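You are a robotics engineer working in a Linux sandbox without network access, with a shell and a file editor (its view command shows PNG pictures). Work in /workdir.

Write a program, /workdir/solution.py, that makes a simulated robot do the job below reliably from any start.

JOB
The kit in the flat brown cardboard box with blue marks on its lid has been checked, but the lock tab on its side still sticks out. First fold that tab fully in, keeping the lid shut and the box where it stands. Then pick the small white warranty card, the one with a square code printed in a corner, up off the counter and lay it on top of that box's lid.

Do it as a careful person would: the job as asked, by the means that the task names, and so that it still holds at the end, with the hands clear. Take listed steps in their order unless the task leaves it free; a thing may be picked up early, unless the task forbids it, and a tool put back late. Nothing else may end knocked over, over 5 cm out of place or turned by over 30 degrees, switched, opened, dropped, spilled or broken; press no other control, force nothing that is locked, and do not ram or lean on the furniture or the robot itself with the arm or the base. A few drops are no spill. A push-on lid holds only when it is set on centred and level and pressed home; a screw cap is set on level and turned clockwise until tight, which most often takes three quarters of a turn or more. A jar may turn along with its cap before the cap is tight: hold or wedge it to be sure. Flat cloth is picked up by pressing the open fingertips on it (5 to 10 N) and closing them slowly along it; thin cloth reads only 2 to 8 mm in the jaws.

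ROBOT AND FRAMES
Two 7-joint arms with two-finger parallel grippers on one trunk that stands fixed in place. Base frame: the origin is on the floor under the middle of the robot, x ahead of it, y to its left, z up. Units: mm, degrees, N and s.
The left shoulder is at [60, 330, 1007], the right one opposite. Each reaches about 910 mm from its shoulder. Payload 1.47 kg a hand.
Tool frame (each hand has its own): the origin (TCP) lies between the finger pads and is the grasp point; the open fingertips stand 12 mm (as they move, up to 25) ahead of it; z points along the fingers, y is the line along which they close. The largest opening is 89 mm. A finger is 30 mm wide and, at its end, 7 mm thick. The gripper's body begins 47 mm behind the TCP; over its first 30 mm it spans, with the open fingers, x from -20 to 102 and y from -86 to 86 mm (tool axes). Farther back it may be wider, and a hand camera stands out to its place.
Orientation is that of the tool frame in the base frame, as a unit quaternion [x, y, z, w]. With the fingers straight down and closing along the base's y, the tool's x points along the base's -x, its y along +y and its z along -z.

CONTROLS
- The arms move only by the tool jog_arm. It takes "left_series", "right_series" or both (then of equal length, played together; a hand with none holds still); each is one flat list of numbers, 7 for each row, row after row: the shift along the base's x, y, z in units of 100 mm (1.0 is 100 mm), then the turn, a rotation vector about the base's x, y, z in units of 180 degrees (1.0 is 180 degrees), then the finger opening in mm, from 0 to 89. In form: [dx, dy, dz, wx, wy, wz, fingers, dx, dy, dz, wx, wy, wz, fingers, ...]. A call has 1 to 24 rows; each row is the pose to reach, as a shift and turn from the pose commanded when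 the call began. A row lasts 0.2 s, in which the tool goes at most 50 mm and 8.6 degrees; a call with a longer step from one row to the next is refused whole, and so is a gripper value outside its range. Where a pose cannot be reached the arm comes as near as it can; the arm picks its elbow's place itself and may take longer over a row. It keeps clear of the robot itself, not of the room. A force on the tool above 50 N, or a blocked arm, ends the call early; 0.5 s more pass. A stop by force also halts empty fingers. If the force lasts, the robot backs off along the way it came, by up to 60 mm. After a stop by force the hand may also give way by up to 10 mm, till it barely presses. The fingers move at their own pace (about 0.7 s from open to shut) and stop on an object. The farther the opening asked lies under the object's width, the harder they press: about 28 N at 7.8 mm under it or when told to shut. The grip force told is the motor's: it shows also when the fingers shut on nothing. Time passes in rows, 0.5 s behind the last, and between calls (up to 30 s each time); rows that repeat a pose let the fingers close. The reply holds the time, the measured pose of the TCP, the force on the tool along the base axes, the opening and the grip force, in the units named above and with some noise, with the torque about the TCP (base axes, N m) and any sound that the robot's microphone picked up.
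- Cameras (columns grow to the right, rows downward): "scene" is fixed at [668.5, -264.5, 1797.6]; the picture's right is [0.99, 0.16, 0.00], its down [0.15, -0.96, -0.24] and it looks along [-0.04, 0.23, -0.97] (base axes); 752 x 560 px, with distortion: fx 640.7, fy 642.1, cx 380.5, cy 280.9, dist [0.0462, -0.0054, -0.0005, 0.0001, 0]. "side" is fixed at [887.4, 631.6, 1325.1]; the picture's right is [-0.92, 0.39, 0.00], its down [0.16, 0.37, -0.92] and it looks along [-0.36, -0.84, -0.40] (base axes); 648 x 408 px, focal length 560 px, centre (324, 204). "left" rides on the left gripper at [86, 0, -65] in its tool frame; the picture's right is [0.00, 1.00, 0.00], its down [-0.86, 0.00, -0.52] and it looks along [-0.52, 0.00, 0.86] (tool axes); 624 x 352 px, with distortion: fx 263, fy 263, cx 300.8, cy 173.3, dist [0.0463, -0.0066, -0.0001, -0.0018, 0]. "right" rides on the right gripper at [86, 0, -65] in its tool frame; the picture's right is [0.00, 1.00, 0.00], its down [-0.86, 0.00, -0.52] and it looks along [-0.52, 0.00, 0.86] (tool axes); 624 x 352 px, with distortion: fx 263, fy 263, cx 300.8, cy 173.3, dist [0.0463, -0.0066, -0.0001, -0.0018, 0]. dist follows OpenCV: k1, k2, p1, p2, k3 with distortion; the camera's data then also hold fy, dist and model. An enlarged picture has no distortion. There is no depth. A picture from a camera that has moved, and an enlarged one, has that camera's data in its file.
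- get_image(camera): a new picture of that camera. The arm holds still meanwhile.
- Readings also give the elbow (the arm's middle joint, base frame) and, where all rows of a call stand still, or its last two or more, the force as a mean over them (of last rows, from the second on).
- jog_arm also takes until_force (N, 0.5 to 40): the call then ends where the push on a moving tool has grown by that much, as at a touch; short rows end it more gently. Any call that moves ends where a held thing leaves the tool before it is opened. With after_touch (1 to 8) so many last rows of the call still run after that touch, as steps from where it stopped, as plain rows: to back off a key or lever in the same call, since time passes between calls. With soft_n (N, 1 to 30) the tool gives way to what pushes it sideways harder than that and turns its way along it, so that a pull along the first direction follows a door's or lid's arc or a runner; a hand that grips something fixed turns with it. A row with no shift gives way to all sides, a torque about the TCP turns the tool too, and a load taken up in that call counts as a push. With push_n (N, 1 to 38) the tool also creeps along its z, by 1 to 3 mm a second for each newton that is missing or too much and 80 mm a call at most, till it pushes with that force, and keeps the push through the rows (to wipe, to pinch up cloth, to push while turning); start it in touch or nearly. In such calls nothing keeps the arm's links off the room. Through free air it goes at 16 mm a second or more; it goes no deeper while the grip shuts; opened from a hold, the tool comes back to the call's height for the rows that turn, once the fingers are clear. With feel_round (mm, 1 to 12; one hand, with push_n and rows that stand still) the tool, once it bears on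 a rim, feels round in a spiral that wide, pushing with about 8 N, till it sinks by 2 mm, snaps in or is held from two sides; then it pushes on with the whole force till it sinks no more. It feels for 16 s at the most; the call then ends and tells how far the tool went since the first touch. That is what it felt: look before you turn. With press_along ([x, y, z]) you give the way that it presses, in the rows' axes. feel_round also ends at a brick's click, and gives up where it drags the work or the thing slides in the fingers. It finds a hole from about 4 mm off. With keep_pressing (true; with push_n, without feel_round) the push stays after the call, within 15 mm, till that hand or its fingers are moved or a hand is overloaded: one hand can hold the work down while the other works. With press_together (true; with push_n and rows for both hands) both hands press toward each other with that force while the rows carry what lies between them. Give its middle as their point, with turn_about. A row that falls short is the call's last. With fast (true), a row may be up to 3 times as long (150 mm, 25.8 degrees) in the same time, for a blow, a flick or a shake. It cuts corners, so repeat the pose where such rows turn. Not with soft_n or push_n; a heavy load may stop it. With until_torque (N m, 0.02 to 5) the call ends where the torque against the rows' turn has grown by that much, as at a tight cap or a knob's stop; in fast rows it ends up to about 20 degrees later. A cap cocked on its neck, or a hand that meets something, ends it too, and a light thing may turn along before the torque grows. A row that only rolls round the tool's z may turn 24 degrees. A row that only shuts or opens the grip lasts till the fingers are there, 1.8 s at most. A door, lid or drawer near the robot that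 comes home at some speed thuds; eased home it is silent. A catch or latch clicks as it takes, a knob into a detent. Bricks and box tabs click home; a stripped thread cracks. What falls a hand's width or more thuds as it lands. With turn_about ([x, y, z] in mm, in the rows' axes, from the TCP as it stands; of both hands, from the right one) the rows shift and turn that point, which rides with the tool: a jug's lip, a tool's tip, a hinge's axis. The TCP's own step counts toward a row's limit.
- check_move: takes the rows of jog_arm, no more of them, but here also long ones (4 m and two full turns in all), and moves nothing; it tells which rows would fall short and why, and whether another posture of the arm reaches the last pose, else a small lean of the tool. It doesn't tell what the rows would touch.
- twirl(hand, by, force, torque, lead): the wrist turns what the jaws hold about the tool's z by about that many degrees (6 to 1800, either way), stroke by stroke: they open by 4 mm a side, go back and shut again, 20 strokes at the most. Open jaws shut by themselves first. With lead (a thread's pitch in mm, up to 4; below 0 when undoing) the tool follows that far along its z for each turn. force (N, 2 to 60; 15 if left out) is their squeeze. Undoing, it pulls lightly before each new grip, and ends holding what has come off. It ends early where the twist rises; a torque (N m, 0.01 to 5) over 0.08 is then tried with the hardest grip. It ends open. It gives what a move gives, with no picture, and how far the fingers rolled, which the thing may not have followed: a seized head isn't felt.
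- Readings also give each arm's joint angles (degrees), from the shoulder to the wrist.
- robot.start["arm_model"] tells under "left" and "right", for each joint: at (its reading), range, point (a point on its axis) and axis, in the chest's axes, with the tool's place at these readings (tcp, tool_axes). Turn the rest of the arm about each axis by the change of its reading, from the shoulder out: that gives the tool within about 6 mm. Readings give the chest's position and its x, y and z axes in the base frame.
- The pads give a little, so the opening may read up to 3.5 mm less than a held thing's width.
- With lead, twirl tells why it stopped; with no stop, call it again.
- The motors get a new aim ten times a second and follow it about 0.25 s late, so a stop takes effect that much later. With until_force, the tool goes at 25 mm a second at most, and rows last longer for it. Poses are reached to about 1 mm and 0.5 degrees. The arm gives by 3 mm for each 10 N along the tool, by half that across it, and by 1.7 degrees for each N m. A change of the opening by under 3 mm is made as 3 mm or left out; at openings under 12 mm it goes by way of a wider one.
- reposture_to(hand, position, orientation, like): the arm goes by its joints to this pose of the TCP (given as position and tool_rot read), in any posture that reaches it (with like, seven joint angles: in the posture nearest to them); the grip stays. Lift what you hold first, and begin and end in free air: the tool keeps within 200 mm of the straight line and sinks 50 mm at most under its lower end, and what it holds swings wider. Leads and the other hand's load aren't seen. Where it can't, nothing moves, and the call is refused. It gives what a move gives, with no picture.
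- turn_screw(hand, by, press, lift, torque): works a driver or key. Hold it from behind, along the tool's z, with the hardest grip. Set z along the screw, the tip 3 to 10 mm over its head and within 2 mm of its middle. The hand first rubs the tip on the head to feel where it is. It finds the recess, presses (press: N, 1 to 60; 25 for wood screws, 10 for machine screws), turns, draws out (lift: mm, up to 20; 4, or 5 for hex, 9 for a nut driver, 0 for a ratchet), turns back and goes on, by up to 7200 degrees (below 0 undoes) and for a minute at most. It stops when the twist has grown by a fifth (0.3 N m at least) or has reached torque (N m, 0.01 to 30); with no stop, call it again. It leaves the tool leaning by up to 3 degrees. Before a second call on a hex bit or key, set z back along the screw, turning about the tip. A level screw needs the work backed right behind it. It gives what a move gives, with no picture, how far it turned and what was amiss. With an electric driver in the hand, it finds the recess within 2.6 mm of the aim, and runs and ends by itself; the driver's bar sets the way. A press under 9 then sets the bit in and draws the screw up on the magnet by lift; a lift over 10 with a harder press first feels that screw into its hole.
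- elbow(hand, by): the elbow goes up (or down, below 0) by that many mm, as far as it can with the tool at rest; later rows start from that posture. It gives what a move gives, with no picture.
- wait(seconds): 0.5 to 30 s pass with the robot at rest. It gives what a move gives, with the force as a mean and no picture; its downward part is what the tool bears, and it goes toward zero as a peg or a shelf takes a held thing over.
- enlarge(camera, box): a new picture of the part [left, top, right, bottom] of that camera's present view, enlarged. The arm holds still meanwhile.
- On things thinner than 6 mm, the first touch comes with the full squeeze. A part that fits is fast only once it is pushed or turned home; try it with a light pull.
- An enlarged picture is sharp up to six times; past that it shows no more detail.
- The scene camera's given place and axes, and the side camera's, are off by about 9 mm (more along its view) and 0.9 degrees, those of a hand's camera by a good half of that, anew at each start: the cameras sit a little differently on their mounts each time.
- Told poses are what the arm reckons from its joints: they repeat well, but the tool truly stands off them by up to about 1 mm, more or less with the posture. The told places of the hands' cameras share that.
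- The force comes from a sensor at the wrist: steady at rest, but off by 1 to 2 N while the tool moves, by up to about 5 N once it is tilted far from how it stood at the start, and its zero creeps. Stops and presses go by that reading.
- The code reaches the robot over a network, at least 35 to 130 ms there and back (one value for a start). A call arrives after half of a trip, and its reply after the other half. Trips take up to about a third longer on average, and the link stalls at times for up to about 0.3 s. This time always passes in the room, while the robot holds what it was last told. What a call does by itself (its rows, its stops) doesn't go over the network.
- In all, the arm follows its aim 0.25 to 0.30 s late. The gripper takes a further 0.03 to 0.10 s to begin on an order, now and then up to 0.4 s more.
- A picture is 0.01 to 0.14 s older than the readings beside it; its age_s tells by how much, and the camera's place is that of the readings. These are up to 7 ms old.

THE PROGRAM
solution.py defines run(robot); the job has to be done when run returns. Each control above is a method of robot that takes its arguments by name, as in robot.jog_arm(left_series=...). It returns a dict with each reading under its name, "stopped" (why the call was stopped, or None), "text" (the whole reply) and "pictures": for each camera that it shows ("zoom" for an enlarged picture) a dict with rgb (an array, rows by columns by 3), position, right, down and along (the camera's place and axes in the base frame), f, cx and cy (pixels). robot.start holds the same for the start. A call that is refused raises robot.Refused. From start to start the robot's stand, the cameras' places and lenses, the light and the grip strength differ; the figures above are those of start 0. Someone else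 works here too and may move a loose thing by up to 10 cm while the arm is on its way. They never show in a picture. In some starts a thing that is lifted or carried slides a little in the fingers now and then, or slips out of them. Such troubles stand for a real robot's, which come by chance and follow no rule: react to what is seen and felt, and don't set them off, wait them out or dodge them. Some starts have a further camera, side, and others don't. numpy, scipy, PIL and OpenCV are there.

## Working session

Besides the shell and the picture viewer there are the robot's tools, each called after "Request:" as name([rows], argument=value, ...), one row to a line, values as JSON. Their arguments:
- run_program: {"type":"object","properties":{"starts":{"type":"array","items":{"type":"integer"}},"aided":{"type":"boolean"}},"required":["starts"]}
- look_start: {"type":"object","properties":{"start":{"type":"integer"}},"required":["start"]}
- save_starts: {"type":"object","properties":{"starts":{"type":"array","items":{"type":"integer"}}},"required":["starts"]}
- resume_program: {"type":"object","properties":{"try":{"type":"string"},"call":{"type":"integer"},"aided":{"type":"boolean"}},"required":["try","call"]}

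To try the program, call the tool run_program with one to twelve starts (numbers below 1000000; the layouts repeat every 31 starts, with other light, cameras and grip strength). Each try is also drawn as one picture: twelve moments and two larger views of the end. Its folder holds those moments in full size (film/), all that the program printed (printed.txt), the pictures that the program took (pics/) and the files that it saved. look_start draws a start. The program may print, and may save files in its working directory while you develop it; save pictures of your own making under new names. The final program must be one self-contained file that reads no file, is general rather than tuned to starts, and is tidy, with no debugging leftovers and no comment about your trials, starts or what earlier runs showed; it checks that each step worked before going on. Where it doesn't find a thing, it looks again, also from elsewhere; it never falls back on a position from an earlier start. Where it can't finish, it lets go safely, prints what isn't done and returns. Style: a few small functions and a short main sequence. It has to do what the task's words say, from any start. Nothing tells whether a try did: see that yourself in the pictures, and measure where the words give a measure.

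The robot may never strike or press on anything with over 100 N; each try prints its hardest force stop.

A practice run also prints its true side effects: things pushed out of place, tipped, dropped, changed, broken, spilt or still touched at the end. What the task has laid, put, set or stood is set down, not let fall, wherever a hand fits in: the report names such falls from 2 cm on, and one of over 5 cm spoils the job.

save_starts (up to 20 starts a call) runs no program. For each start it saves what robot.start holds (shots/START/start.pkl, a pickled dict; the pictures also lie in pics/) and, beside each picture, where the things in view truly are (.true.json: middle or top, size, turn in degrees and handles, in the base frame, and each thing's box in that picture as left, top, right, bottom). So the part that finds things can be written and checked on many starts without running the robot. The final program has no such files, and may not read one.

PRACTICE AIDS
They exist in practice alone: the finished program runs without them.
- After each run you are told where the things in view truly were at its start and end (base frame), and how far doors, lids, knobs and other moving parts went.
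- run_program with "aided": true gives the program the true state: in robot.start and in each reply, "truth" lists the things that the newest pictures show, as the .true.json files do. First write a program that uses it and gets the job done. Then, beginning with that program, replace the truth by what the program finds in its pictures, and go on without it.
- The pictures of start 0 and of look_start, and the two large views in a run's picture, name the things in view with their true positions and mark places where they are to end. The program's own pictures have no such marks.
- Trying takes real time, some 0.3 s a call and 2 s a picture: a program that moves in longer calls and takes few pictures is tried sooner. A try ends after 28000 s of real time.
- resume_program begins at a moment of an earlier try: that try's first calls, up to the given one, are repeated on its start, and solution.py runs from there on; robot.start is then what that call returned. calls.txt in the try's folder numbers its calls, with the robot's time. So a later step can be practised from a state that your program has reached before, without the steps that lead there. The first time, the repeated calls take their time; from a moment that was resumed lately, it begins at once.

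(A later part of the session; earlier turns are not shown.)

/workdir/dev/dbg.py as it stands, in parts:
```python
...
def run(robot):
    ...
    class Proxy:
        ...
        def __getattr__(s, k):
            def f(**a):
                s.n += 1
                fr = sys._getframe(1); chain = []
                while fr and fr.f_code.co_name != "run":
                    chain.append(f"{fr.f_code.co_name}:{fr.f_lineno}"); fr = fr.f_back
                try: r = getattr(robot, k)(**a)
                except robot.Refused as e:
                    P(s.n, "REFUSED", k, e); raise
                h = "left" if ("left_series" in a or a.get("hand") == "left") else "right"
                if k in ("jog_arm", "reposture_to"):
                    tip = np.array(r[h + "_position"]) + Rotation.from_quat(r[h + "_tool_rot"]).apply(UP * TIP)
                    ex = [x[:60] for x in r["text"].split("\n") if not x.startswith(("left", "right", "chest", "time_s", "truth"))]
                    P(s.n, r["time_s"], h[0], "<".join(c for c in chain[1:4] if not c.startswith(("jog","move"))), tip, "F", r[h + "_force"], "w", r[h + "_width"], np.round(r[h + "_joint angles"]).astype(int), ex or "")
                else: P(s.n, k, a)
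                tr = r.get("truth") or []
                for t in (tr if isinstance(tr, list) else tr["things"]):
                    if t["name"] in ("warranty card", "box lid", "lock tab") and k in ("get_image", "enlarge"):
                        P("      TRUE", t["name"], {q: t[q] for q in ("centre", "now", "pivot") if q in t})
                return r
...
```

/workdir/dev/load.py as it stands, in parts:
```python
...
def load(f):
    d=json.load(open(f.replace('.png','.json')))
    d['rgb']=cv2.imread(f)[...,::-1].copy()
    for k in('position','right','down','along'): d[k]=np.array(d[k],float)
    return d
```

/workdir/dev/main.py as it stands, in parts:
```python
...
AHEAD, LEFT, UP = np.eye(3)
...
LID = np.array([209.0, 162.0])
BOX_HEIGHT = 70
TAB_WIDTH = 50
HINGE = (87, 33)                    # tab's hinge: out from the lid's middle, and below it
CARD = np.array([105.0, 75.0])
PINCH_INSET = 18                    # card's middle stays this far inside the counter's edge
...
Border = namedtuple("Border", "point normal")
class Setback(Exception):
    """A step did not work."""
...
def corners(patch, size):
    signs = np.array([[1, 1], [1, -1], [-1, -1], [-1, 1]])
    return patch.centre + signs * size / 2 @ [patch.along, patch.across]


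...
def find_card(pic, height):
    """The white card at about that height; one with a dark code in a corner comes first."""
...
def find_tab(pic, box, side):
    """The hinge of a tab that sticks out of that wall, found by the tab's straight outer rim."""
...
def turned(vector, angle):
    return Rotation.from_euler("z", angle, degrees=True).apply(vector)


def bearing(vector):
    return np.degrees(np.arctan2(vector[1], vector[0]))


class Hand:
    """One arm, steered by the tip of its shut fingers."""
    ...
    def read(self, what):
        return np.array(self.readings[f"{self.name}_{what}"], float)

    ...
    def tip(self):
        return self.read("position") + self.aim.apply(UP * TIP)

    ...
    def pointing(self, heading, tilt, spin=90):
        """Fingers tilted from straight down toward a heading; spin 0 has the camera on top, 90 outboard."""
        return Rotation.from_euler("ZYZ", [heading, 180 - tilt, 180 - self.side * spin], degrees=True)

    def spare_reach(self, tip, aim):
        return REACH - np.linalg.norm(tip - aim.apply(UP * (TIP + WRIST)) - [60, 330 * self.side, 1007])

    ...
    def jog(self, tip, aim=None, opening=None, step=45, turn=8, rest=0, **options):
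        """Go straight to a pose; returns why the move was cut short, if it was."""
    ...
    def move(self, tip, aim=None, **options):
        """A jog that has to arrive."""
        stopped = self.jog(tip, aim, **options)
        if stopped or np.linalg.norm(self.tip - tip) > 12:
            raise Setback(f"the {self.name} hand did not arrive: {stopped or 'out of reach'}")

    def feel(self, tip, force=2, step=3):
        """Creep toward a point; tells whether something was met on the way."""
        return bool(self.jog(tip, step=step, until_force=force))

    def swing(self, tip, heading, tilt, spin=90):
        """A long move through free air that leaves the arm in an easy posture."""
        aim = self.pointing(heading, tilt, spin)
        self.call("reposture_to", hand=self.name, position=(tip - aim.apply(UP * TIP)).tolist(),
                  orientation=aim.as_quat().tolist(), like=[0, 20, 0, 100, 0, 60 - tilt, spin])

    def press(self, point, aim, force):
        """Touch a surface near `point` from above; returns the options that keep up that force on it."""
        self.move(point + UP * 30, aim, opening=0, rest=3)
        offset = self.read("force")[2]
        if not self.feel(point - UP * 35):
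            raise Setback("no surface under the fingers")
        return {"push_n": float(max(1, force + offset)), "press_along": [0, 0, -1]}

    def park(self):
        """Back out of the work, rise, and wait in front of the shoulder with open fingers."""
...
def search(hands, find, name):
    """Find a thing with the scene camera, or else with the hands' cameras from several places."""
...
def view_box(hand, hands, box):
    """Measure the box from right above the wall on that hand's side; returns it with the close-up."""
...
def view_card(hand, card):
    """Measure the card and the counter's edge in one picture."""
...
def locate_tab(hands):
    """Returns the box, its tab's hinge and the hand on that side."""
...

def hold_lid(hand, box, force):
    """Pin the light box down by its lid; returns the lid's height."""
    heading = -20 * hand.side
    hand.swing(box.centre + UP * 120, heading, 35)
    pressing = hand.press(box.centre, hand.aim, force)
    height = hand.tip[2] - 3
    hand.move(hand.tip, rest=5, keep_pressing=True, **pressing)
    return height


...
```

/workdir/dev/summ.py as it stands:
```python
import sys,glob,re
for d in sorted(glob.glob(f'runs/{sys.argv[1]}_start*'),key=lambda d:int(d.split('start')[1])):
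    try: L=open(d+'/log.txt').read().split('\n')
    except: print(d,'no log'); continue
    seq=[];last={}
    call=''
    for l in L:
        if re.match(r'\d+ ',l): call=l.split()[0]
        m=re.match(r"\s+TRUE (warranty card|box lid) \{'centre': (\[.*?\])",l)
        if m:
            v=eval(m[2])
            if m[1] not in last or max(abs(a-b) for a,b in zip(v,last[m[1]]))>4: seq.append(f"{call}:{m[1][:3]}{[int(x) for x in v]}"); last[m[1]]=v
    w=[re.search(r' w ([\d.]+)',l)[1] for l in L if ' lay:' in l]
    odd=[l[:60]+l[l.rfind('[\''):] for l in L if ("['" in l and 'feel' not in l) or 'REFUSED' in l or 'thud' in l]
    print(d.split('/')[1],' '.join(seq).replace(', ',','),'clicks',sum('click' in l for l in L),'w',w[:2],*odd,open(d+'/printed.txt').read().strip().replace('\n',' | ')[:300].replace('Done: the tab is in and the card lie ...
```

```bash
cd /workdir; python3 - <<'E'
s=open('dev/main.py').read()
a=s.index('def hold_lid'); 
s=s[:a]+'''def hold_lid(hand, spot, force):
    """Pin the light box down by its lid; returns the lid's height."""
    hand.swing(spot + UP * 120, -20 * hand.side, 35)
    pressing = hand.press(spot, hand.aim, force)
    height = hand.tip[2] - 3
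    hand.move(hand.tip, rest=5, keep_pressing=True, **pressing)
    return height


def sweep_tab(hand, tab, force):
    """Get under the tab, lift it round its hinge and push it home."""
    hinge, out = tab
    beside = np.cross(out, UP) * hand.side * (TAB_WIDTH + 8) + UP * 10
    hand.move(hinge + beside + out * 45 + UP * 30, opening=0)
    hand.move(hinge + beside + out * 30)
    if not hand.feel(hinge + beside - out * 15, step=2):
        raise Setback("the box's wall is not where it was seen")
    hinge = hinge + out * ((hand.tip - hinge) @ out - 3)
    hand.move(hinge + beside + out * 48)
    hand.move(hinge + out * 48 - UP * 5)
    hand.feel(hinge + out * 48 - UP * 36)
    low = hand.tip[2] - hinge[2] + 1.5
    for gap, height in ((48, low), (22, low), (23, -4), (22, 6), (19, 12)):
        if hand.feel(hinge + out * gap + UP * height, force, step=4):
            raise Setback("the tab resists")
    hand.feel(hinge + out * 16 + UP * 15, force)
    for _ in range(2):  # the jolt of the tab snapping in can end a push early
        hand.feel(hinge + out * 2 + UP * 15, force, step=1.5)
    if (hand.tip - hinge) @ out > 14:
        raise Setback("the tab stopped short of the wall")


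def fold_tab(hands):
    """Fold the tab in, harder at each try; returns the box, at the height at which its lid was felt."""
    box, tab, folder = locate_tab(hands)
    holder = hands[folder is hands[0]]
    for force in (5, 7, 10, 14):
        try:
            folder.swing(tab.point + tab.normal * 100 + UP * 120, bearing(-tab.normal), 58, spin=-90)
            height = hold_lid(holder, box.centre + tab.normal * 15, 3 + 1.7 * force)
            sweep_tab(folder, Border(np.r_[tab.point[:2], height - HINGE[1]], tab.normal), force)
            felt_home = True
        except Setback as why:
            print(f"Trouble with the tab: {why}.")
            felt_home = False
        folder.jog(folder.tip + tab.normal * 30)
        holder.jog(holder.tip + UP * 60)
        holder.park()
        folder.jog(folder.tip + tab.normal * 50 + UP * 80)
        box, pic = view_box(folder, hands, box)
        still_out = find_tab(pic, box, folder.side)
        if felt_home and not still_out:
            return box._replace(centre=np.r_[box.centre[:2], height])
        tab = still_out or tab
    raise Setback("the tab does not stay in")


# ---------------------------------------------------------------- the card

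def overhang(points, box):
    """How far the points lie outside the lid's outline at most; negative inside."""
    return (np.abs((points - box.centre) @ np.transpose([box.along, box.across])) - LID / 2).max()


def drag(hand, card, goal, turn=0, lean=5):
    """Slide and turn the card under the shut fingertips; returns the height of what it lies on.

    The hand leans outboard by at least `lean` all the way, which keeps it off the box.
    """
    heading = -hand.side * (lean + max(0, hand.side * turn))
    aim = hand.pointing(heading, 52)
    grip = turned(AHEAD, 2 * heading) * np.clip(hand.spare_reach(card.centre, aim), -34, 15)
    grip = AHEAD * np.clip(hand.spare_reach(card.centre, aim), -34, 15)
    hand.move(card.centre + grip + UP * 110, aim, opening=0)
    pressing = hand.press(card.centre + grip, aim, 4)
    level = hand.tip[2]
    hand.move(np.r_[(goal + turned(grip, turn))[:2], level], hand.pointing(heading + turn, 52),
              step=10, turn=4, **pressing)
    hand.move(hand.tip + UP * 50)
    return level - 5


def slide_to_edge(hand, card, box):
    """Bring the card to the counter's edge, clear of the box, with one short end jutting out."""
    top = None
    for _ in range(7):
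        card, edge = view_card(hand, card)
        outboard = np.cross(UP, edge.normal) * hand.side
        crowding = ((corners(box, LID) - edge.point) @ outboard).max() + 140
        inset = (card.centre - edge.point) @ edge.normal
        turn = (bearing(edge.normal) - bearing(card.along) + 90) % 180 - 90
        if top and abs(inset - PINCH_INSET) < 7 and abs(turn) < 12 and crowding < 25:
            return Border(np.r_[edge.point[:2], top], edge.normal)
        near_box = overhang(card.centre, box) < 90
        last_stroke = inset < 120 and abs(turn) < 36 and not near_box
        goal = edge.point + outboard * max(0, crowding) + edge.normal * (PINCH_INSET if last_stroke else 80)
        if near_box:
            top = drag(hand, card, goal, lean=55)
        else:
            top = drag(hand, card, goal, turn if abs(turn) < 36 else np.clip(turn / 2, -36, 36))
        card = card._replace(centre=np.r_[goal[:2], top])
    raise Setback("the card does not slide to the edge")


def pinch(hand, edge):
    """Take the card's jutting end by its faces and bring it in over the counter."""
    point, inward = edge
    heading = bearing(inward)
    hand.move(point - inward * 62 + UP * 100, hand.pointing(heading, 60), opening=34)
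    hand.move(point - inward * 62 + UP, hand.pointing(heading, 76))
    if not hand.feel(point + inward * 25 + UP, step=4):
        raise Setback("the counter's edge is not where it was seen")
    hand.move(hand.tip - inward * 10)
    hand.move(hand.tip, opening=0, rest=3)
    if not hand.holding:
        raise Setback("the fingers missed the card")
    hand.move(hand.tip + inward * 30 + UP * 28, step=12)
    hand.move(hand.tip + inward * 50 + UP * 25, step=20)


def lay(hand, spot):
    """Carry the card over, lower it until its middle lies on the spot, and slip the lower finger out."""
    heading = -20 * hand.side
    forward = turned(AHEAD, heading)
    end = spot - forward * 34
    hand.move(np.r_[hand.tip[:2], max(hand.tip[2], spot[2] + 55)], hand.pointing(heading, 72), step=25)
    hand.move(np.r_[(end + forward * 8)[:2], hand.tip[2]], step=35)
    if not hand.holding:
        raise Setback("the card slipped out")
    hand.move(end + forward * 4 + UP * 30, step=10)
    hand.move(end + UP * 22, hand.pointing(heading, 60), step=10, turn=5)
    if not hand.feel(end - UP * 12, step=2):
        raise Setback("nothing is under the card")
    # The lower fingertip stays put while the jaws open and then steepen, so the card slides off it.
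    lower_tip, to_middle = hand.tip + UP * 2, LEFT * hand.side * 14
    hand.move(lower_tip + hand.aim.apply(to_middle))
    hand.move(hand.tip, opening=28, rest=2)
    steep = hand.pointing(heading, 40)
    hand.move(lower_tip + steep.apply(to_middle), steep, turn=4)
    hand.move(hand.tip - forward * 45, step=6)


def fetch_card(hands, box):
    """Bring the card from the counter to the lid; if the lid can't be reached, put it back."""
    card = search(hands, lambda pic: find_card(pic, box.centre[2] - BOX_HEIGHT / 2), "the card")
    hand = hands[bool(card.centre[1] < box.centre[1])]
    edge = slide_to_edge(hand, card, box)
    try:
        pinch(hand, edge)
        lay(hand, box.centre)
    except Setback:
        if hand.holding:
            hand.jog(np.r_[hand.tip[:2], box.centre[2] + 60], step=20)
            lay(hand, edge.point + edge.normal * 130)
        raise


def place_card(hands, box):
    """Work on the card until a look from above shows all of it lying on the lid."""
    height, on_lid = box.centre[2], None
    for _ in range(6):
        try:
            if on_lid:
                hands[0].park()
                hands[1].swing(on_lid.centre + UP * 130, 5, 52)
                drag(hands[1], on_lid, box.centre)
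            else:
                fetch_card(hands, box._replace(centre=np.r_[box.centre[:2], height]))
        except Setback as why:
            print(f"Trouble with the card: {why}.")
        hands[1].park()
        box, pic = view_box(hands[0], hands, box)
        card = find_card(pic, height)
        on_lid = card if card and overhang(card.centre, box) < 0 else None
        if on_lid and overhang(corners(card, CARD), box) < 0:
            return
    raise Setback("the card does not come to lie on the lid")


def run(robot):
    readings = dict(robot.start)
    hands = [Hand(robot, name, readings) for name in ("left", "right")]
    undone = "the tab is not folded in and the card is not on the lid"
    try:
        box = fold_tab(hands)
        undone = "the card is not on the lid"
        place_card(hands, box)
        print("Done: the tab is in and the card lies on the lid.")
    except Setback as why:
        print(f"Giving up ({why}): {undone}.")
    for hand in hands:
        hand.park()
'''
s=s.replace("    grip = turned(AHEAD, 2 * heading) * np.clip(hand.spare_reach(card.centre, aim), -34, 15)\n","")
open('dev/main.py','w').write(s)
d=open('dev/dbg.py').read()
d=d.replace('("centre", "now", "pivot")','("centre", "now", "own_corners")')
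open('dev/dbg.py','w').write(d)
E
cat dev/main.py dev/dbg.py > solution.py; python3 -c "import solution"
```

```text
(no output)
```

Request:
run_program(starts=[7,5,15,16,17,18], aided=true)

```text
start 7: the program ran to its end; ended at 174 s after 102 calls; force stops 0; side effects: none; picture: runs/014_start7/film.png
truly, at the start (base frame, mm): lock tab middle [619.0, 33.0, 838.0], turned to 90.0 degrees (shut 0.0, open 150.0); warranty card middle [840.0, -300.0, 800.0], its own corners [[783.0, -270.0, 800.0], [830.0, -364.0, 800.0], [897.0, -330.0, 800.0], [850.0, -236.0, 800.0]], 100% lying open; box lid middle [687.0, -48.0, 870.0], turned to -0.0 degrees (shut 0.0, open 125.0); tuck flap middle [647.0, 25.0, 844.0], turned to 0.5 degrees (shut -17.0, open 90.0); right dust flap middle [602.0, -98.0, 844.0], turned to 0.6 degrees (shut -11.0, open 85.0); cardboard box middle [688.0, -45.0, 839.0], turned -149.0 degrees; ballpoint pen middle [677.0, 252.0, 804.0], turned -26.0 degrees
truly, at the end (base frame, mm): lock tab middle [628.0, 18.0, 855.0], turned to -0.0 degrees (shut 0.0, open 150.0); warranty card middle [702.0, -55.0, 872.0], its own corners [[660.0, -104.0, 868.0], [762.0, -78.0, 877.0], [743.0, -5.0, 876.0], [642.0, -32.0, 868.0]], 100% lying open; box lid middle [688.0, -47.0, 870.0], turned to -0.0 degrees (shut 0.0, open 125.0); right dust flap middle [603.0, -96.0, 844.0], turned to 0.6 degrees (shut -11.0, open 85.0); pen cap middle [651.0, 303.0, 805.0], turned -28.0 degrees; steel mug middle [664.0, 467.0, 838.0], turned -29.0 degrees; ballpoint pen middle [677.0, 252.0, 804.0], turned -26.0 degrees; delivery note middle [692.0, 293.0, 800.0], its own corners [[595.0, 373.0, 800.0], [648.0, 175.0, 800.0],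 [789.0, 213.0, 800.0], [736.0, 411.0, 800.0]], 100% lying open
truly, parts that move: lock tab turns from 0 (shut) to 150 (open) degrees: 90 at the start, -0 to 90 on the way, -0 at the end; box lid turns from 0 (shut) to 125 (open) degrees: -0 at the start, -0 to -0 on the way, -0 at the end; tuck flap turns from -17 (shut) to 90 (open) degrees: 0.5 at the start, 0.5 to 0.5 on the way, 0.5 at the end; right dust flap turns from -11 (shut) to 85 (open) degrees: 0.6 at the start, 0.6 to 0.6 on the way, 0.6 at the end; mouse main button slides from 0 (shut) to 1 (open) mm: -0 at the start, -0 to -0 on the way, -0 at the end; mouse menu button slides from 0 (shut) to 1 (open) mm: -0 at the start, -0 to -0 on the way, -0 at the end; scroll wheel turns from 0 (shut) to 360 (open) degrees: -0 at the start, -0 to -0 on the way, -0 at the end; laptop next arrow key slides from 0 (shut) to 1 (open) mm: -0 at the start, -0 to -0 on the way, -0 at the end
Done: the tab is in and the card lies on the lid.

start 5: the program ran to its end; ended at 771 s after 493 calls; force stops 0; side effects: none; picture: runs/014_start5/film.png
truly, at the start (base frame, mm): lock tab middle [719.0, 33.0, 838.0], turned to 90.0 degrees (shut 0.0, open 150.0); warranty card middle [940.0, -300.0, 800.0], its own corners [[883.0, -270.0, 800.0], [930.0, -364.0, 800.0], [997.0, -330.0, 800.0], [950.0, -236.0, 800.0]], 100% lying open; box lid middle [787.0, -48.0, 870.0], turned to -0.0 degrees (shut 0.0, open 125.0); right dust flap middle [702.0, -98.0, 844.0], turned to 0.6 degrees (shut -11.0, open 85.0)
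truly, at the end (base frame, mm): lock tab middle [729.0, 17.0, 855.0], turned to -0.0 degrees (shut 0.0, open 150.0); warranty card middle [774.0, -308.0, 800.0], its own corners [[711.0, -294.0, 800.0], [780.0, -372.0, 800.0], [837.0, -323.0, 800.0], [767.0, -244.0, 800.0]], 100% lying open; box lid middle [789.0, -47.0, 870.0], turned to -0.0 degrees (shut 0.0, open 125.0)
truly, parts that move: lock tab turns from 0 (shut) to 150 (open) degrees: 90 at the start, -0 to 90 on the way, -0 at the end; box lid turns from 0 (shut) to 125 (open) degrees: -0 at the start, -0 to -0 on the way, -0 at the end; right dust flap turns from -11 (shut) to 85 (open) degrees: 0.6 at the start, 0.6 to 0.6 on the way, 0.6 at the end; tuck flap turns from -17 (shut) to 90 (open) degrees: 0.5 at the start, 0.5 to 0.5 on the way, 0.5 at the end; left dust flap turns from -11 (shut) to 85 (open) degrees: 0.6 at the start, 0.6 to 0.6 on the way, 0.6 at the end; phone side button slides from 0 (shut) to 1 (open) mm: -0 at the start, -0 to -0 on the way, -0 at the end; mouse main button slides from 0 (shut) to 1 (open) mm: -0 at the start, -0 to -0 on the way, -0 at the end; mouse menu button slides from 0 (shut) to 1 (open) mm: -0 at the start, -0 to -0 on the way, -0 at the end
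Trouble with the card: the card does not slide to the edge.
Trouble with the card: the card does not slide to the edge.
Trouble with the card: the card does not slide to the edge.
Trouble with the card: the card does not slide to the edge.
Trouble with the card: the card does not slide to the edge.
Trouble with the card: the card does not slide to the edge.
Giving up (the card does not come to lie on the lid): the card is not on the lid.

start 15: the program ran to its end; ended at 794 s after 493 calls; force stops 0; side effects: none; picture: runs/014_start15/film.png
truly, at the start (base frame, mm): lock tab middle [669.0, 33.0, 838.0], turned to 90.0 degrees (shut 0.0, open 150.0); warranty card middle [890.0, -300.0, 800.0], its own corners [[833.0, -270.0, 800.0], [880.0, -364.0, 800.0], [947.0, -330.0, 800.0], [900.0, -236.0, 800.0]], 100% lying open; box lid middle [737.0, -48.0, 870.0], turned to -0.0 degrees (shut 0.0, open 125.0); right dust flap middle [652.0, -98.0, 844.0], turned to 0.6 degrees (shut -11.0, open 85.0); tuck flap middle [697.0, 25.0, 844.0], turned to 0.5 degrees (shut -17.0, open 90.0)
truly, at the end (base frame, mm): lock tab middle [679.0, 17.0, 855.0], turned to -0.0 degrees (shut 0.0, open 150.0); warranty card middle [661.0, -316.0, 800.0], its own corners [[598.0, -330.0, 799.0], [695.0, -371.0, 800.0], [724.0, -302.0, 800.0], [628.0, -261.0, 800.0]], 100% lying open; box lid middle [739.0, -47.0, 870.0], turned to -0.0 degrees (shut 0.0, open 125.0); right dust flap middle [653.0, -97.0, 844.0], turned to 0.6 degrees (shut -11.0, open 85.0); pen cap middle [701.0, 303.0, 805.0], turned -28.0 degrees
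truly, parts that move: lock tab turns from 0 (shut) to 150 (open) degrees: 90 at the start, -0 to 90 on the way, -0 at the end; box lid turns from 0 (shut) to 125 (open) degrees: -0 at the start, -0 to -0 on the way, -0 at the end; right dust flap turns from -11 (shut) to 85 (open) degrees: 0.6 at the start, 0.6 to 0.6 on the way, 0.6 at the end; tuck flap turns from -17 (shut) to 90 (open) degrees: 0.5 at the start, 0.5 to 0.5 on the way, 0.5 at the end; mouse main button slides from 0 (shut) to 1 (open) mm: -0 at the start, -0 to -0 on the way, -0 at the end; mouse menu button slides from 0 (shut) to 1 (open) mm: -0 at the start, -0 to -0 on the way, -0 at the end; scroll wheel turns from 0 (shut) to 360 (open) degrees: -0 at the start, -0 to -0 on the way, -0 at the end; phone side button slides from 0 (shut) to 1 (open) mm: -0 at the start, -0 to -0 on the way, -0 at the end
Trouble with the card: the card does not slide to the edge.
Trouble with the card: the card does not slide to the edge.
Trouble with the card: the card does not slide to the edge.
Trouble with the card: the card does not slide to the edge.
Trouble with the card: the card does not slide to the edge.
Trouble with the card: the card does not slide to the edge.
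Giving up (the card does not come to lie on the lid): the card is not on the lid.

start 16: the program ran to its end; ended at 792 s after 493 calls; force stops 0; side effects: none; picture: runs/014_start16/film.png
truly, at the start (base frame, mm): lock tab middle [619.0, 33.0, 838.0], turned to 90.0 degrees (shut 0.0, open 150.0); warranty card middle [840.0, -300.0, 800.0], its own corners [[783.0, -270.0, 800.0], [830.0, -364.0, 800.0], [897.0, -330.0, 800.0], [850.0, -236.0, 800.0]], 100% lying open; box lid middle [687.0, -48.0, 870.0], turned to -0.0 degrees (shut 0.0, open 125.0); right dust flap middle [602.0, -98.0, 844.0], turned to 0.6 degrees (shut -11.0, open 85.0); tuck flap middle [647.0, 25.0, 844.0], turned to 0.5 degrees (shut -17.0, open 90.0)
truly, at the end (base frame, mm): lock tab middle [629.0, 17.0, 855.0], turned to -0.0 degrees (shut 0.0, open 150.0); warranty card middle [674.0, -308.0, 800.0], its own corners [[618.0, -275.0, 800.0], [660.0, -371.0, 800.0], [729.0, -341.0, 800.0], [687.0, -245.0, 800.0]], 100% lying open; box lid middle [689.0, -47.0, 870.0], turned to -0.0 degrees (shut 0.0, open 125.0); pen cap middle [651.0, 303.0, 805.0], turned -28.0 degrees; steel mug middle [664.0, 467.0, 838.0], turned -29.0 degrees; ballpoint pen middle [677.0, 252.0, 804.0], turned -26.0 degrees; delivery note middle [692.0, 293.0, 800.0], its own corners [[595.0, 373.0, 800.0], [648.0, 175.0, 800.0], [789.0, 213.0, 800.0], [736.0, 411.0, 800.0]], 100% lying open
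truly, parts that move: lock tab turns from 0 (shut) to 150 (open) degrees: 90 at the start, -0 to 90 on the way, -0 at the end; box lid turns from 0 (shut) to 125 (open) degrees: -0 at the start, -0 to -0 on the way, -0 at the end; right dust flap turns from -11 (shut) to 85 (open) degrees: 0.6 at the start, 0.6 to 0.6 on the way, 0.6 at the end; tuck flap turns from -17 (shut) to 90 (open) degrees: 0.5 at the start, 0.5 to 0.5 on the way, 0.5 at the end; left dust flap turns from -11 (shut) to 85 (open) degrees: 0.6 at the start, 0.6 to 0.6 on the way, 0.6 at the end; mouse main button slides from 0 (shut) to 1 (open) mm: -0 at the start, -0 to -0 on the way, -0 at the end; mouse menu button slides from 0 (shut) to 1 (open) mm: -0 at the start, -0 to -0 on the way, -0 at the end; scroll wheel turns from 0 (shut) to 360 (open) degrees: -0 at the start, -0 to -0 on the way, -0 at the end
Trouble with the card: the card does not slide to the edge.
Trouble with the card: the card does not slide to the edge.
Trouble with the card: the card does not slide to the edge.
Trouble with the card: the card does not slide to the edge.
Trouble with the card: the card does not slide to the edge.
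Trouble with the card: the card does not slide to the edge.
Giving up (the card does not come to lie on the lid): the card is not on the lid.

start 17: the program ran to its end; ended at 634 s after 384 calls; force stops 0; side effects: none; picture: runs/014_start17/film.png
truly, at the start (base frame, mm): lock tab middle [719.0, 33.0, 838.0], turned to 90.0 degrees (shut 0.0, open 150.0); warranty card middle [940.0, -300.0, 800.0], its own corners [[883.0, -270.0, 800.0], [930.0, -364.0, 800.0], [997.0, -330.0, 800.0], [950.0, -236.0, 800.0]], 100% lying open; box lid middle [787.0, -48.0, 870.0], turned to -0.0 degrees (shut 0.0, open 125.0)
truly, at the end (base frame, mm): lock tab middle [729.0, 14.0, 857.0], turned to -0.0 degrees (shut 0.0, open 150.0); warranty card middle [793.0, -44.0, 872.0], its own corners [[747.0, -90.0, 867.0], [851.0, -73.0, 874.0], [838.0, 1.0, 876.0], [735.0, -16.0, 869.0]], 100% lying open; box lid middle [789.0, -50.0, 870.0], turned to -0.0 degrees (shut 0.0, open 125.0)
truly, parts that move: lock tab turns from 0 (shut) to 150 (open) degrees: 90 at the start, -0 to 90 on the way, -0 at the end; box lid turns from 0 (shut) to 125 (open) degrees: -0 at the start, -0 to -0 on the way, -0 at the end; tuck flap turns from -17 (shut) to 90 (open) degrees: 0.5 at the start, 0.5 to 0.5 on the way, 0.5 at the end; right dust flap turns from -11 (shut) to 85 (open) degrees: 0.6 at the start, 0.6 to 0.6 on the way, 0.6 at the end; left dust flap turns from -11 (shut) to 85 (open) degrees: 0.6 at the start, 0.6 to 0.6 on the way, 0.6 at the end; mouse main button slides from 0 (shut) to 1 (open) mm: -0 at the start, -0 to -0 on the way, -0 at the end; mouse menu button slides from 0 (shut) to 1 (open) mm: -0 at the start, -0 to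 -0 on the way, -0 at the end; scroll wheel turns from 0 (shut) to 360 (open) degrees: -0 at the start, -0 to -0 on the way, -0 at the end
Trouble with the card: the card does not slide to the edge.
Trouble with the card: the card does not slide to the edge.
Trouble with the card: the card does not slide to the edge.
Trouble with the card: the card does not slide to the edge.
Done: the tab is in and the card lies on the lid.

start 18: the program ran to its end; ended at 851 s after 493 calls; force stops 0; side effects: none; picture: runs/014_start18/film.png
truly, at the start (base frame, mm): lock tab middle [669.0, 33.0, 838.0], turned to 90.0 degrees (shut 0.0, open 150.0); warranty card middle [890.0, -300.0, 800.0], its own corners [[833.0, -270.0, 800.0], [880.0, -364.0, 800.0], [947.0, -330.0, 800.0], [900.0, -236.0, 800.0]], 100% lying open; box lid middle [737.0, -48.0, 870.0], turned to -0.0 degrees (shut 0.0, open 125.0); right dust flap middle [652.0, -98.0, 844.0], turned to 0.6 degrees (shut -11.0, open 85.0); tuck flap middle [697.0, 25.0, 844.0], turned to 0.5 degrees (shut -17.0, open 90.0)
truly, at the end (base frame, mm): lock tab middle [679.0, 17.0, 855.0], turned to -0.0 degrees (shut 0.0, open 150.0); warranty card middle [723.0, -312.0, 800.0], its own corners [[666.0, -282.0, 800.0], [713.0, -376.0, 800.0], [780.0, -342.0, 800.0], [733.0, -248.0, 800.0]], 100% lying open; box lid middle [739.0, -47.0, 870.0], turned to -0.0 degrees (shut 0.0, open 125.0); pen cap middle [701.0, 303.0, 805.0], turned -28.0 degrees
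truly, parts that move: lock tab turns from 0 (shut) to 150 (open) degrees: 90 at the start, -0 to 90 on the way, -0 at the end; box lid turns from 0 (shut) to 125 (open) degrees: -0 at the start, -0 to -0 on the way, -0 at the end; right dust flap turns from -11 (shut) to 85 (open) degrees: 0.6 at the start, 0.6 to 0.6 on the way, 0.6 at the end; tuck flap turns from -17 (shut) to 90 (open) degrees: 0.5 at the start, 0.5 to 0.5 on the way, 0.5 at the end; left dust flap turns from -11 (shut) to 85 (open) degrees: 0.6 at the start, 0.6 to 0.6 on the way, 0.6 at the end; mouse main button slides from 0 (shut) to 1 (open) mm: -0 at the start, -0 to -0 on the way, -0 at the end; mouse menu button slides from 0 (shut) to 1 (open) mm: -0 at the start, -0 to -0 on the way, -0 at the end; scroll wheel turns from 0 (shut) to 360 (open) degrees: -0 at the start, -0 to -0 on the way, -0 at the end
Trouble with the card: the card does not slide to the edge.
Trouble with the card: the card does not slide to the edge.
Trouble with the card: the card does not slide to the edge.
Trouble with the card: the card does not slide to the edge.
Trouble with the card: the card does not slide to the edge.
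Trouble with the card: the card does not slide to the edge.
Giving up (the card does not come to lie on the lid): the card is not on the lid.
```

```bash
cd /workdir; python3 dev/summ.py 014
```

```text
014_start5 5:war[940,-300,800] 5:box[787,-48,870] 57:war[780,-313,800] 115:war[776,-308,800] clicks 1 w [] Trouble with the card: the card does not slide to the edge. | Trouble with the card: the card does not slide to the edge. | Trouble with the card: the card does not slide to the edge. | Trouble with the card: the card does not slide to the edge. | Trouble with the card: the card does not slide to th
014_start7 5:war[840,-300,800] 5:box[687,-48,870] 57:war[676,-316,800] 66:war[616,-318,800] 75:war[611,-319,800] 99:war[702,-55,872] clicks 1 w ['1.5', '1.5'] OK
014_start15 5:war[890,-300,800] 5:box[737,-48,870] 57:war[722,-311,800] 66:war[662,-311,800] 225:war[660,-316,800] clicks 1 w [] Trouble with the card: the card does not slide to the edge. | Trouble with the card: the card does not slide to the edge. | Trouble with the card: the card does not slide to the edge. | Trouble with the card: the card does not slide to the edge. | Trouble with the card: the card does not slide to th
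014_start16 5:war[840,-300,800] 5:box[687,-48,870] 57:war[670,-307,800] 309:war[675,-307,800] clicks 1 w [] Trouble with the card: the card does not slide to the edge. | Trouble with the card: the card does not slide to the edge. | Trouble with the card: the card does not slide to the edge. | Trouble with the card: the card does not slide to the edge. | Trouble with the card: the card does not slide to th
014_start17 5:war[940,-300,800] 5:box[787,-48,870] 57:war[771,-301,800] 66:war[712,-306,800] 132:war[709,-311,800] 381:war[793,-44,872] clicks 1 w ['1.7', '1.7'] Trouble with the card: the card does not slide to the edge. | Trouble with the card: the card does not slide to the edge. | Trouble with the card: the card does not slide to the edge. | Trouble with the card: the card does not slide to the edge. | OK
014_start18 5:war[890,-300,800] 5:box[737,-48,870] 57:war[728,-309,800] 66:war[722,-312,800] 234:war[722,-317,800] 415:war[722,-311,800] clicks 1 w [] Trouble with the card: the card does not slide to the edge. | Trouble with the card: the card does not slide to the edge. | Trouble with the card: the card does not slide to the edge. | Trouble with the card: the card does not slide to the edge. | Trouble with the card: the card does not slide to th
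```

```bash
cd /workdir; cmp <(cat dev/main.py dev/dbg.py) solution.py && echo same; ls runs | tail -8
for r in 014_start16 014_start7 013_start7; do echo == $r; grep -E "find_card|drag:|press:" runs/$r/log.txt | sed -n '/find_card (/,$p' | head -14 | cut -c1-130; done
echo; echo "turn per stroke, earlier batch (tilt 48)"; for d in runs/013_start* runs/012_start*; do echo -n "$d: "; grep "find_card (" $d/log.txt | awk -F', ' '{printf "%s ", $(NF-1)}'; echo; done
echo "tilt 52"; for d in runs/014_start*; do echo -n "$d: "; grep "find_card (" $d/log.txt | head -9| awk -F', ' '{printf "%s ", $(NF-1)}'; echo; done
```

```text
same
013_start8
013_start9
014_start15
014_start16
014_start17
014_start18
014_start5
014_start7
== 014_start16
    find_card (array([ 827.7, -307.2,  807.2]), 116.4, 0.4)
    find_card (array([ 837.2, -302.5,  792.9]), 116.2, 0.4)
49 77.5 r drag:405 [ 852.3 -303.1  904. ] F [0.1, 0.0, 0.3] w 0.0 [-3 41  7 93  6 -6 79] 
50 79.9 r press:242 [ 852.4 -302.5  821.4] F [0.2, -0.3, 0.5] w 0.0 [ -4  51   8  91   6 -14  77] 
51 82.0 r feel:232<press:244 [ 852.3 -302.5  806.7] F [0.2, -0.2, 0.8] w 0.0 [ -4  53   9  90   6 -15  77] ['stopped in row 8 (rig
52 86.2 r drag:408 [ 680.9 -301.1  805.4] F [2.6, -0.3, 5.1] w 0.0 [-63  56  55 124 -40  -9  59] 
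53 87.2 r drag:410 [ 680.  -302.   851.6] F [0.8, -0.9, 0.9] w 0.0 [-69  52  62 126 -38  -3  61] 
    find_card (array([ 667.4, -308. ,  791.2]), 109.3, 0.3)
58 94.5 r drag:405 [ 682.2 -308.4  901.5] F [0.3, 0.5, 0.7] w 0.0 [-32  20  40 134  22 -25  60] 
59 96.1 r press:242 [ 682.2 -307.8  820.7] F [0.2, 0.0, 0.2] w 0.0 [-31  36  39 132  19 -38  55] 
60 98.2 r feel:232<press:244 [ 682.5 -307.5  806.1] F [0.1, -0.3, 1.3] w 0.0 [-30  39  38 132  18 -39  55] ['stopped in row 8 (rig
61 100.6 r drag:408 [ 682.7 -301.   805.3] F [1.1, 0.2, 3.5] w 0.0 [-66  58  60 124 -26  -4  43] 
62 101.6 r drag:410 [ 683.  -301.4  854.1] F [1.2, -0.9, 0.7] w 0.0 [-70  54  66 125 -24   1  44] 
    find_card (array([ 669.2, -310.7,  793.9]), 109.6, 0.4)
== 014_start7
    find_card (array([ 848.8, -293.6,  802.1]), 116.7, 0.4)
    find_card (array([ 840.1, -292.5,  788.2]), 116.6, 0.3)
49 84.2 r drag:405 [ 855.3 -292.8  897.5] F [0.2, -0.3, -0.7] w 0.0 [-1 42  5 92  4 -6 82] 
50 85.8 r press:242 [ 854.9 -291.9  818.8] F [-0.2, -0.5, -0.3] w 0.0 [ -2  52   6  90   4 -14  80] 
51 87.8 r feel:232<press:244 [ 855.2 -292.   804.9] F [0.1, -0.6, 0.3] w 0.0 [ -2  54   7  89   4 -15  80] ['stopped in row 7 (rig
52 92.1 r drag:408 [ 684.6 -300.9  805.1] F [2.7, -0.6, 4.8] w 0.0 [-62  56  54 123 -41  -9  62] 
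53 93.1 r drag:410 [ 682.8 -300.8  851.7] F [-0.1, -0.6, -0.3] w 0.0 [-68  52  62 125 -39  -3  63] 
    find_card (array([ 675.3, -308.2,  787.6]), 148.7, 0.3)
58 100.6 r drag:405 [ 689.5 -307.8  898.6] F [-0.3, -0.6, -0.1] w 0.0 [-30  21  38 133  22 -24  60] 
59 102.2 r press:242 [ 690.7 -308.8  816.8] F [0.0, -0.5, -0.3] w 0.0 [-28  37  36 131  16 -36  58] 
60 104.1 r feel:232<press:244 [ 690.8 -308.5  804.9] F [0.1, -0.6, 0.3] w 0.0 [-28  39  35 130  15 -38  58] ['stopped in row 7 (ri
61 106.5 r drag:408 [ 625.7 -300.8  804.9] F [2.8, -0.2, 6.6] w 0.0 [-69  50  56 137 -33 -16  54] 
62 107.5 r drag:410 [ 623.3 -301.1  851.6] F [0.0, -0.9, -0.1] w 0.0 [-78  46  66 139 -33  -9  57] 
    find_card (array([ 616.5, -307.7,  782.9]), 165.7, 0.4)
== 013_start7
    find_card (array([ 848.8, -293.5,  802. ]), 116.8, 0.4)
    find_card (array([ 840.8, -291.8,  786.9]), 116.4, 0.4)
82 134.2 r drag:397 [ 855.8 -292.1  897.7] F [0.1, -0.8, -0.3] w 0.0 [ 0 42  4 89  4  1 83] 
83 136.6 r press:242 [ 855.1 -291.7  815.8] F [0.1, -0.7, -0.2] w 0.0 [ 0 51  5 88  5 -7 81] 
84 138.5 r feel:232<press:244 [ 855.5 -291.7  804. ] F [-0.1, -0.5, 0.6] w 0.0 [ 0 53  5 87  5 -8 81] ['stopped in row 7 (right ha
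85 142.8 r drag:400 [ 684.5 -299.7  804.3] F [1.2, -0.8, 5.3] w 0.0 [-61  52  55 124 -30  -5  55] 
86 143.8 r drag:402 [ 682.8 -300.2  850.1] F [0.4, -0.2, -0.3] w 0.0 [-66  48  62 125 -28   0  56] 
    find_card (array([ 674.5, -307.8,  788.9]), 149.3, 0.3)
91 151.2 r drag:397 [ 689.8 -308.1  898.1] F [0.0, -0.4, -0.2] w 0.0 [-18  17  24 131  17 -16  68] 
92 152.8 r press:242 [ 689.5 -307.5  819.5] F [-0.3, -0.7, -0.1] w 0.0 [-22  32  29 130  18 -28  62] 
93 154.9 r feel:232<press:244 [ 689.8 -307.   804.2] F [0.1, -1.0, 1.0] w 0.0 [-22  34  28 130  17 -30  62] ['stopped in row 8 (ri
94 157.1 r drag:400 [ 624.3 -301.7  804.3] F [0.6, -0.1, 4.3] w 0.0 [-68  46  56 137 -31 -12  56] 
95 158.2 r drag:402 [ 622.8 -301.8  851.4] F [0.3, -0.8, -0.4] w 0.0 [-76  42  67 138 -30  -5  59] 
    find_card (array([ 616.2, -307.6,  785.7]), 179.2, 0.4)

turn per stroke, earlier batch (tilt 48)
runs/013_start10: 116.0 116.6 149.2 179.0 18.3 
runs/013_start11: 116.3 116.9 148.4 179.8 18.8 
runs/013_start12: 116.6 116.0 147.7 179.7 19.5 
runs/013_start13: 116.0 115.9 147.4 0.5 19.1 
runs/013_start14: 117.3 116.6 149.1 0.1 19.7 
runs/013_start3: 116.7 116.3 147.9 0.2 19.5 
runs/013_start4: 116.1 116.1 148.1 179.8 19.9 
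runs/013_start5: 116.5 116.5 148.8 179.4 19.6 
runs/013_start6: 115.7 116.6 148.4 179.7 19.1 
runs/013_start7: 116.8 116.4 149.3 179.2 20.6 
runs/013_start8: 115.5 116.5 147.9 179.1 18.8 
runs/013_start9: 116.4 116.2 148.2 179.1 18.1 
runs/012_start0: 117.1 116.6 148.4 179.7 19.8 
runs/012_start1: 115.4 116.1 149.2 179.6 20.4 
runs/012_start2: 116.5 116.3 148.7 179.8 18.3 
tilt 52
runs/014_start15: 116.9 115.9 148.3 150.2 151.4 152.0 153.3 152.8 153.3 
runs/014_start16: 116.4 116.2 109.3 109.6 110.1 110.0 109.9 110.0 109.6 
runs/014_start17: 117.1 116.5 145.4 144.7 144.9 145.3 145.0 146.8 146.4 
runs/014_start18: 116.4 116.5 99.6 100.5 100.8 100.5 100.1 100.8 100.9 
runs/014_start5: 116.6 116.6 124.2 125.6 126.5 126.5 126.5 126.8 126.9 
runs/014_start7: 116.7 116.6 148.7 165.7 172.4 14.0 
```

```bash
cd /workdir; python3 - <<'E'
s=open('dev/main.py').read()
a=s.index('def drag('); b=s.index('def pinch(')
s=s[:a]+'''def drag(hand, card, goal, turn=0, lean=5):
    """Slide and turn the card under the shut fingertips; returns the height of what it lies on.

    The hand leans outboard by at least `lean` all the way, which keeps it off the box.
    Steep fingers turn the card with them; flatter ones reach farther but only pull it.
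    """
    heading = -hand.side * (lean + max(0, hand.side * turn))
    tilt = 44 if hand.spare_reach(card.centre, hand.pointing(heading, 44)) > -25 else 55
    aim = hand.pointing(heading, tilt)
    grip = AHEAD * np.clip(hand.spare_reach(card.centre, aim), -34, 15)
    hand.move(card.centre + grip + UP * 110, aim, opening=0)
    pressing = hand.press(card.centre + grip, aim, 4)
    level = hand.tip[2]
    hand.move(np.r_[(goal + turned(grip, turn))[:2], level], hand.pointing(heading + turn, tilt),
              step=10, turn=4, **pressing)
    hand.move(hand.tip + UP * 50)
    return level - 4


def slide_to_edge(hand, card, box):
    """Bring the card to the counter's edge, clear of the box, with one short end jutting out."""
    top = None
    for stroke in range(8):
        card, edge = view_card(hand, card)
        outboard = np.cross(UP, edge.normal) * hand.side
        crowding = ((corners(box, LID) - edge.point) @ outboard).max() + 140
        inset = (card.centre - edge.point) @ edge.normal
        skew = (bearing(edge.normal) - bearing(card.along) + 90) % 180 - 90
        turn = skew if stroke < 5 else 0  # a card that will not turn is taken as it lies
        if top and abs(inset - PINCH_INSET) < 7 and abs(turn) < 12 and crowding < 25:
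            return Border(np.r_[edge.point[:2], top], edge.normal)
        near_box = overhang(card.centre, box) < 90
        last_stroke = inset < 120 and abs(turn) < 36 and not near_box
        goal = edge.point + outboard * max(0, crowding) + edge.normal * (PINCH_INSET if last_stroke else 80)
        if near_box:
            top = drag(hand, card, goal, lean=55)
        else:
            top = drag(hand, card, goal, turn if abs(turn) < 36 else np.clip(turn / 2, -36, 36))
        card = card._replace(centre=np.r_[goal[:2], top])
    raise Setback("the card does not slide to the edge")


'''+s[b:]
s=s.replace("hands[1].swing(on_lid.centre + UP * 130, 5, 52)","hands[1].swing(on_lid.centre + UP * 130, 5, 44)")
open('dev/main.py','w').write(s)
E
cat > dev/scen.py <<'E'


# ======== practice scenarios ========
_run2 = _run
def _run(robot):
    g = globals()
    mode = MODES.get(tuple(robot.start["right_position"]), {})
    print("MODE", mode)
    def quick(hands):
        box = search(hands, find_box, "the box")
        box, _ = view_box(hands[0], hands, box)
        hands[0].park()
        if "move" in mode:
            dx, dy, turn = mode["move"]
            card = search(hands, lambda p: find_card(p, 835), "card")
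            card, _ = view_card(hands[1], card)
            drag(hands[1], card, card.centre + [dx, dy, 0], turn, lean=mode.get("lean", 5))
        return box._replace(centre=np.r_[box.centre[:2], 870.5])
    if mode: g["fold_tab"] = quick
    if "stale" in mode:
        vc = g["view_card"]; n = [0]
        def view(hand, card):
            c, e = vc(hand, card); n[0] += 1
            if n[0] == 1:
                d = np.r_[mode["stale"], 0]
                return c._replace(centre=c.centre + d), e._replace(point=e.point + d * [0, 1, 0])
            return c, e
        g["view_card"] = view
    if "noturn" in mode:
        dr = g["drag"]; g["drag"] = lambda h, c, goal, turn=0, lean=5: dr(h, c, goal, 0, lean)
    if "slip" in mode or "off" in mode:
        la = g["lay"]; m = [0]
        def lay2(hand, spot):
            m[0] += 1
            if m[0] > 1: return la(hand, spot)
            if "off" in mode: return la(hand, spot + np.r_[mode["off"], 0])
            hand.move(np.r_[hand.tip[:2], spot[2] + 55], hand.pointing(20, 72), step=25)
            to = spot - turned(AHEAD, 20) * 26 + UP * 55
            hand.move(hand.tip + (to - hand.tip) * mode["slip"], step=35)
            hand.jog(hand.tip - hand.aim.apply(UP * 60), opening=40, step=140, fast=True)
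            hand.jog(hand.tip, opening=0, rest=3)
            raise Setback("practice slip")
        g["lay"] = lay2
    _run2(robot)
E
cat > dev/mk.py <<'E'
import sys,pickle
modes=eval(sys.argv[1]) if len(sys.argv)>1 else {}
M={tuple(pickle.load(open(f'shots/{s}/start.pkl','rb'))['right_position']):m for s,m in modes.items()}
open('solution.py','w').write(open('dev/main.py').read()+open('dev/dbg.py').read()+(f"\nMODES={M!r}\n"+open('dev/scen.py').read() if M else ''))
E
python3 dev/mk.py "{19:{'slip':0.3},20:{'slip':0.5},21:{'slip':0.62},22:{'slip':0.75},23:{'noturn':1},24:{'move':(-45,85,-20),'lean':20}}"; python3 -c "import solution; print(solution.MODES)"
```

```text
{(346.8, -182.1, 1125.3): {'slip': 0.3}, (346.3, -182.7, 1103.9): {'slip': 0.5}, (345.9, -183.3, 1116.2): {'slip': 0.62}, (353.4, -168.8, 1131.0): {'slip': 0.75}, (403.9, -226.2, 1093.9): {'noturn': 1}, (362.8, -147.3, 1110.0): {'move': (-45, 85, -20), 'lean': 20}}
```

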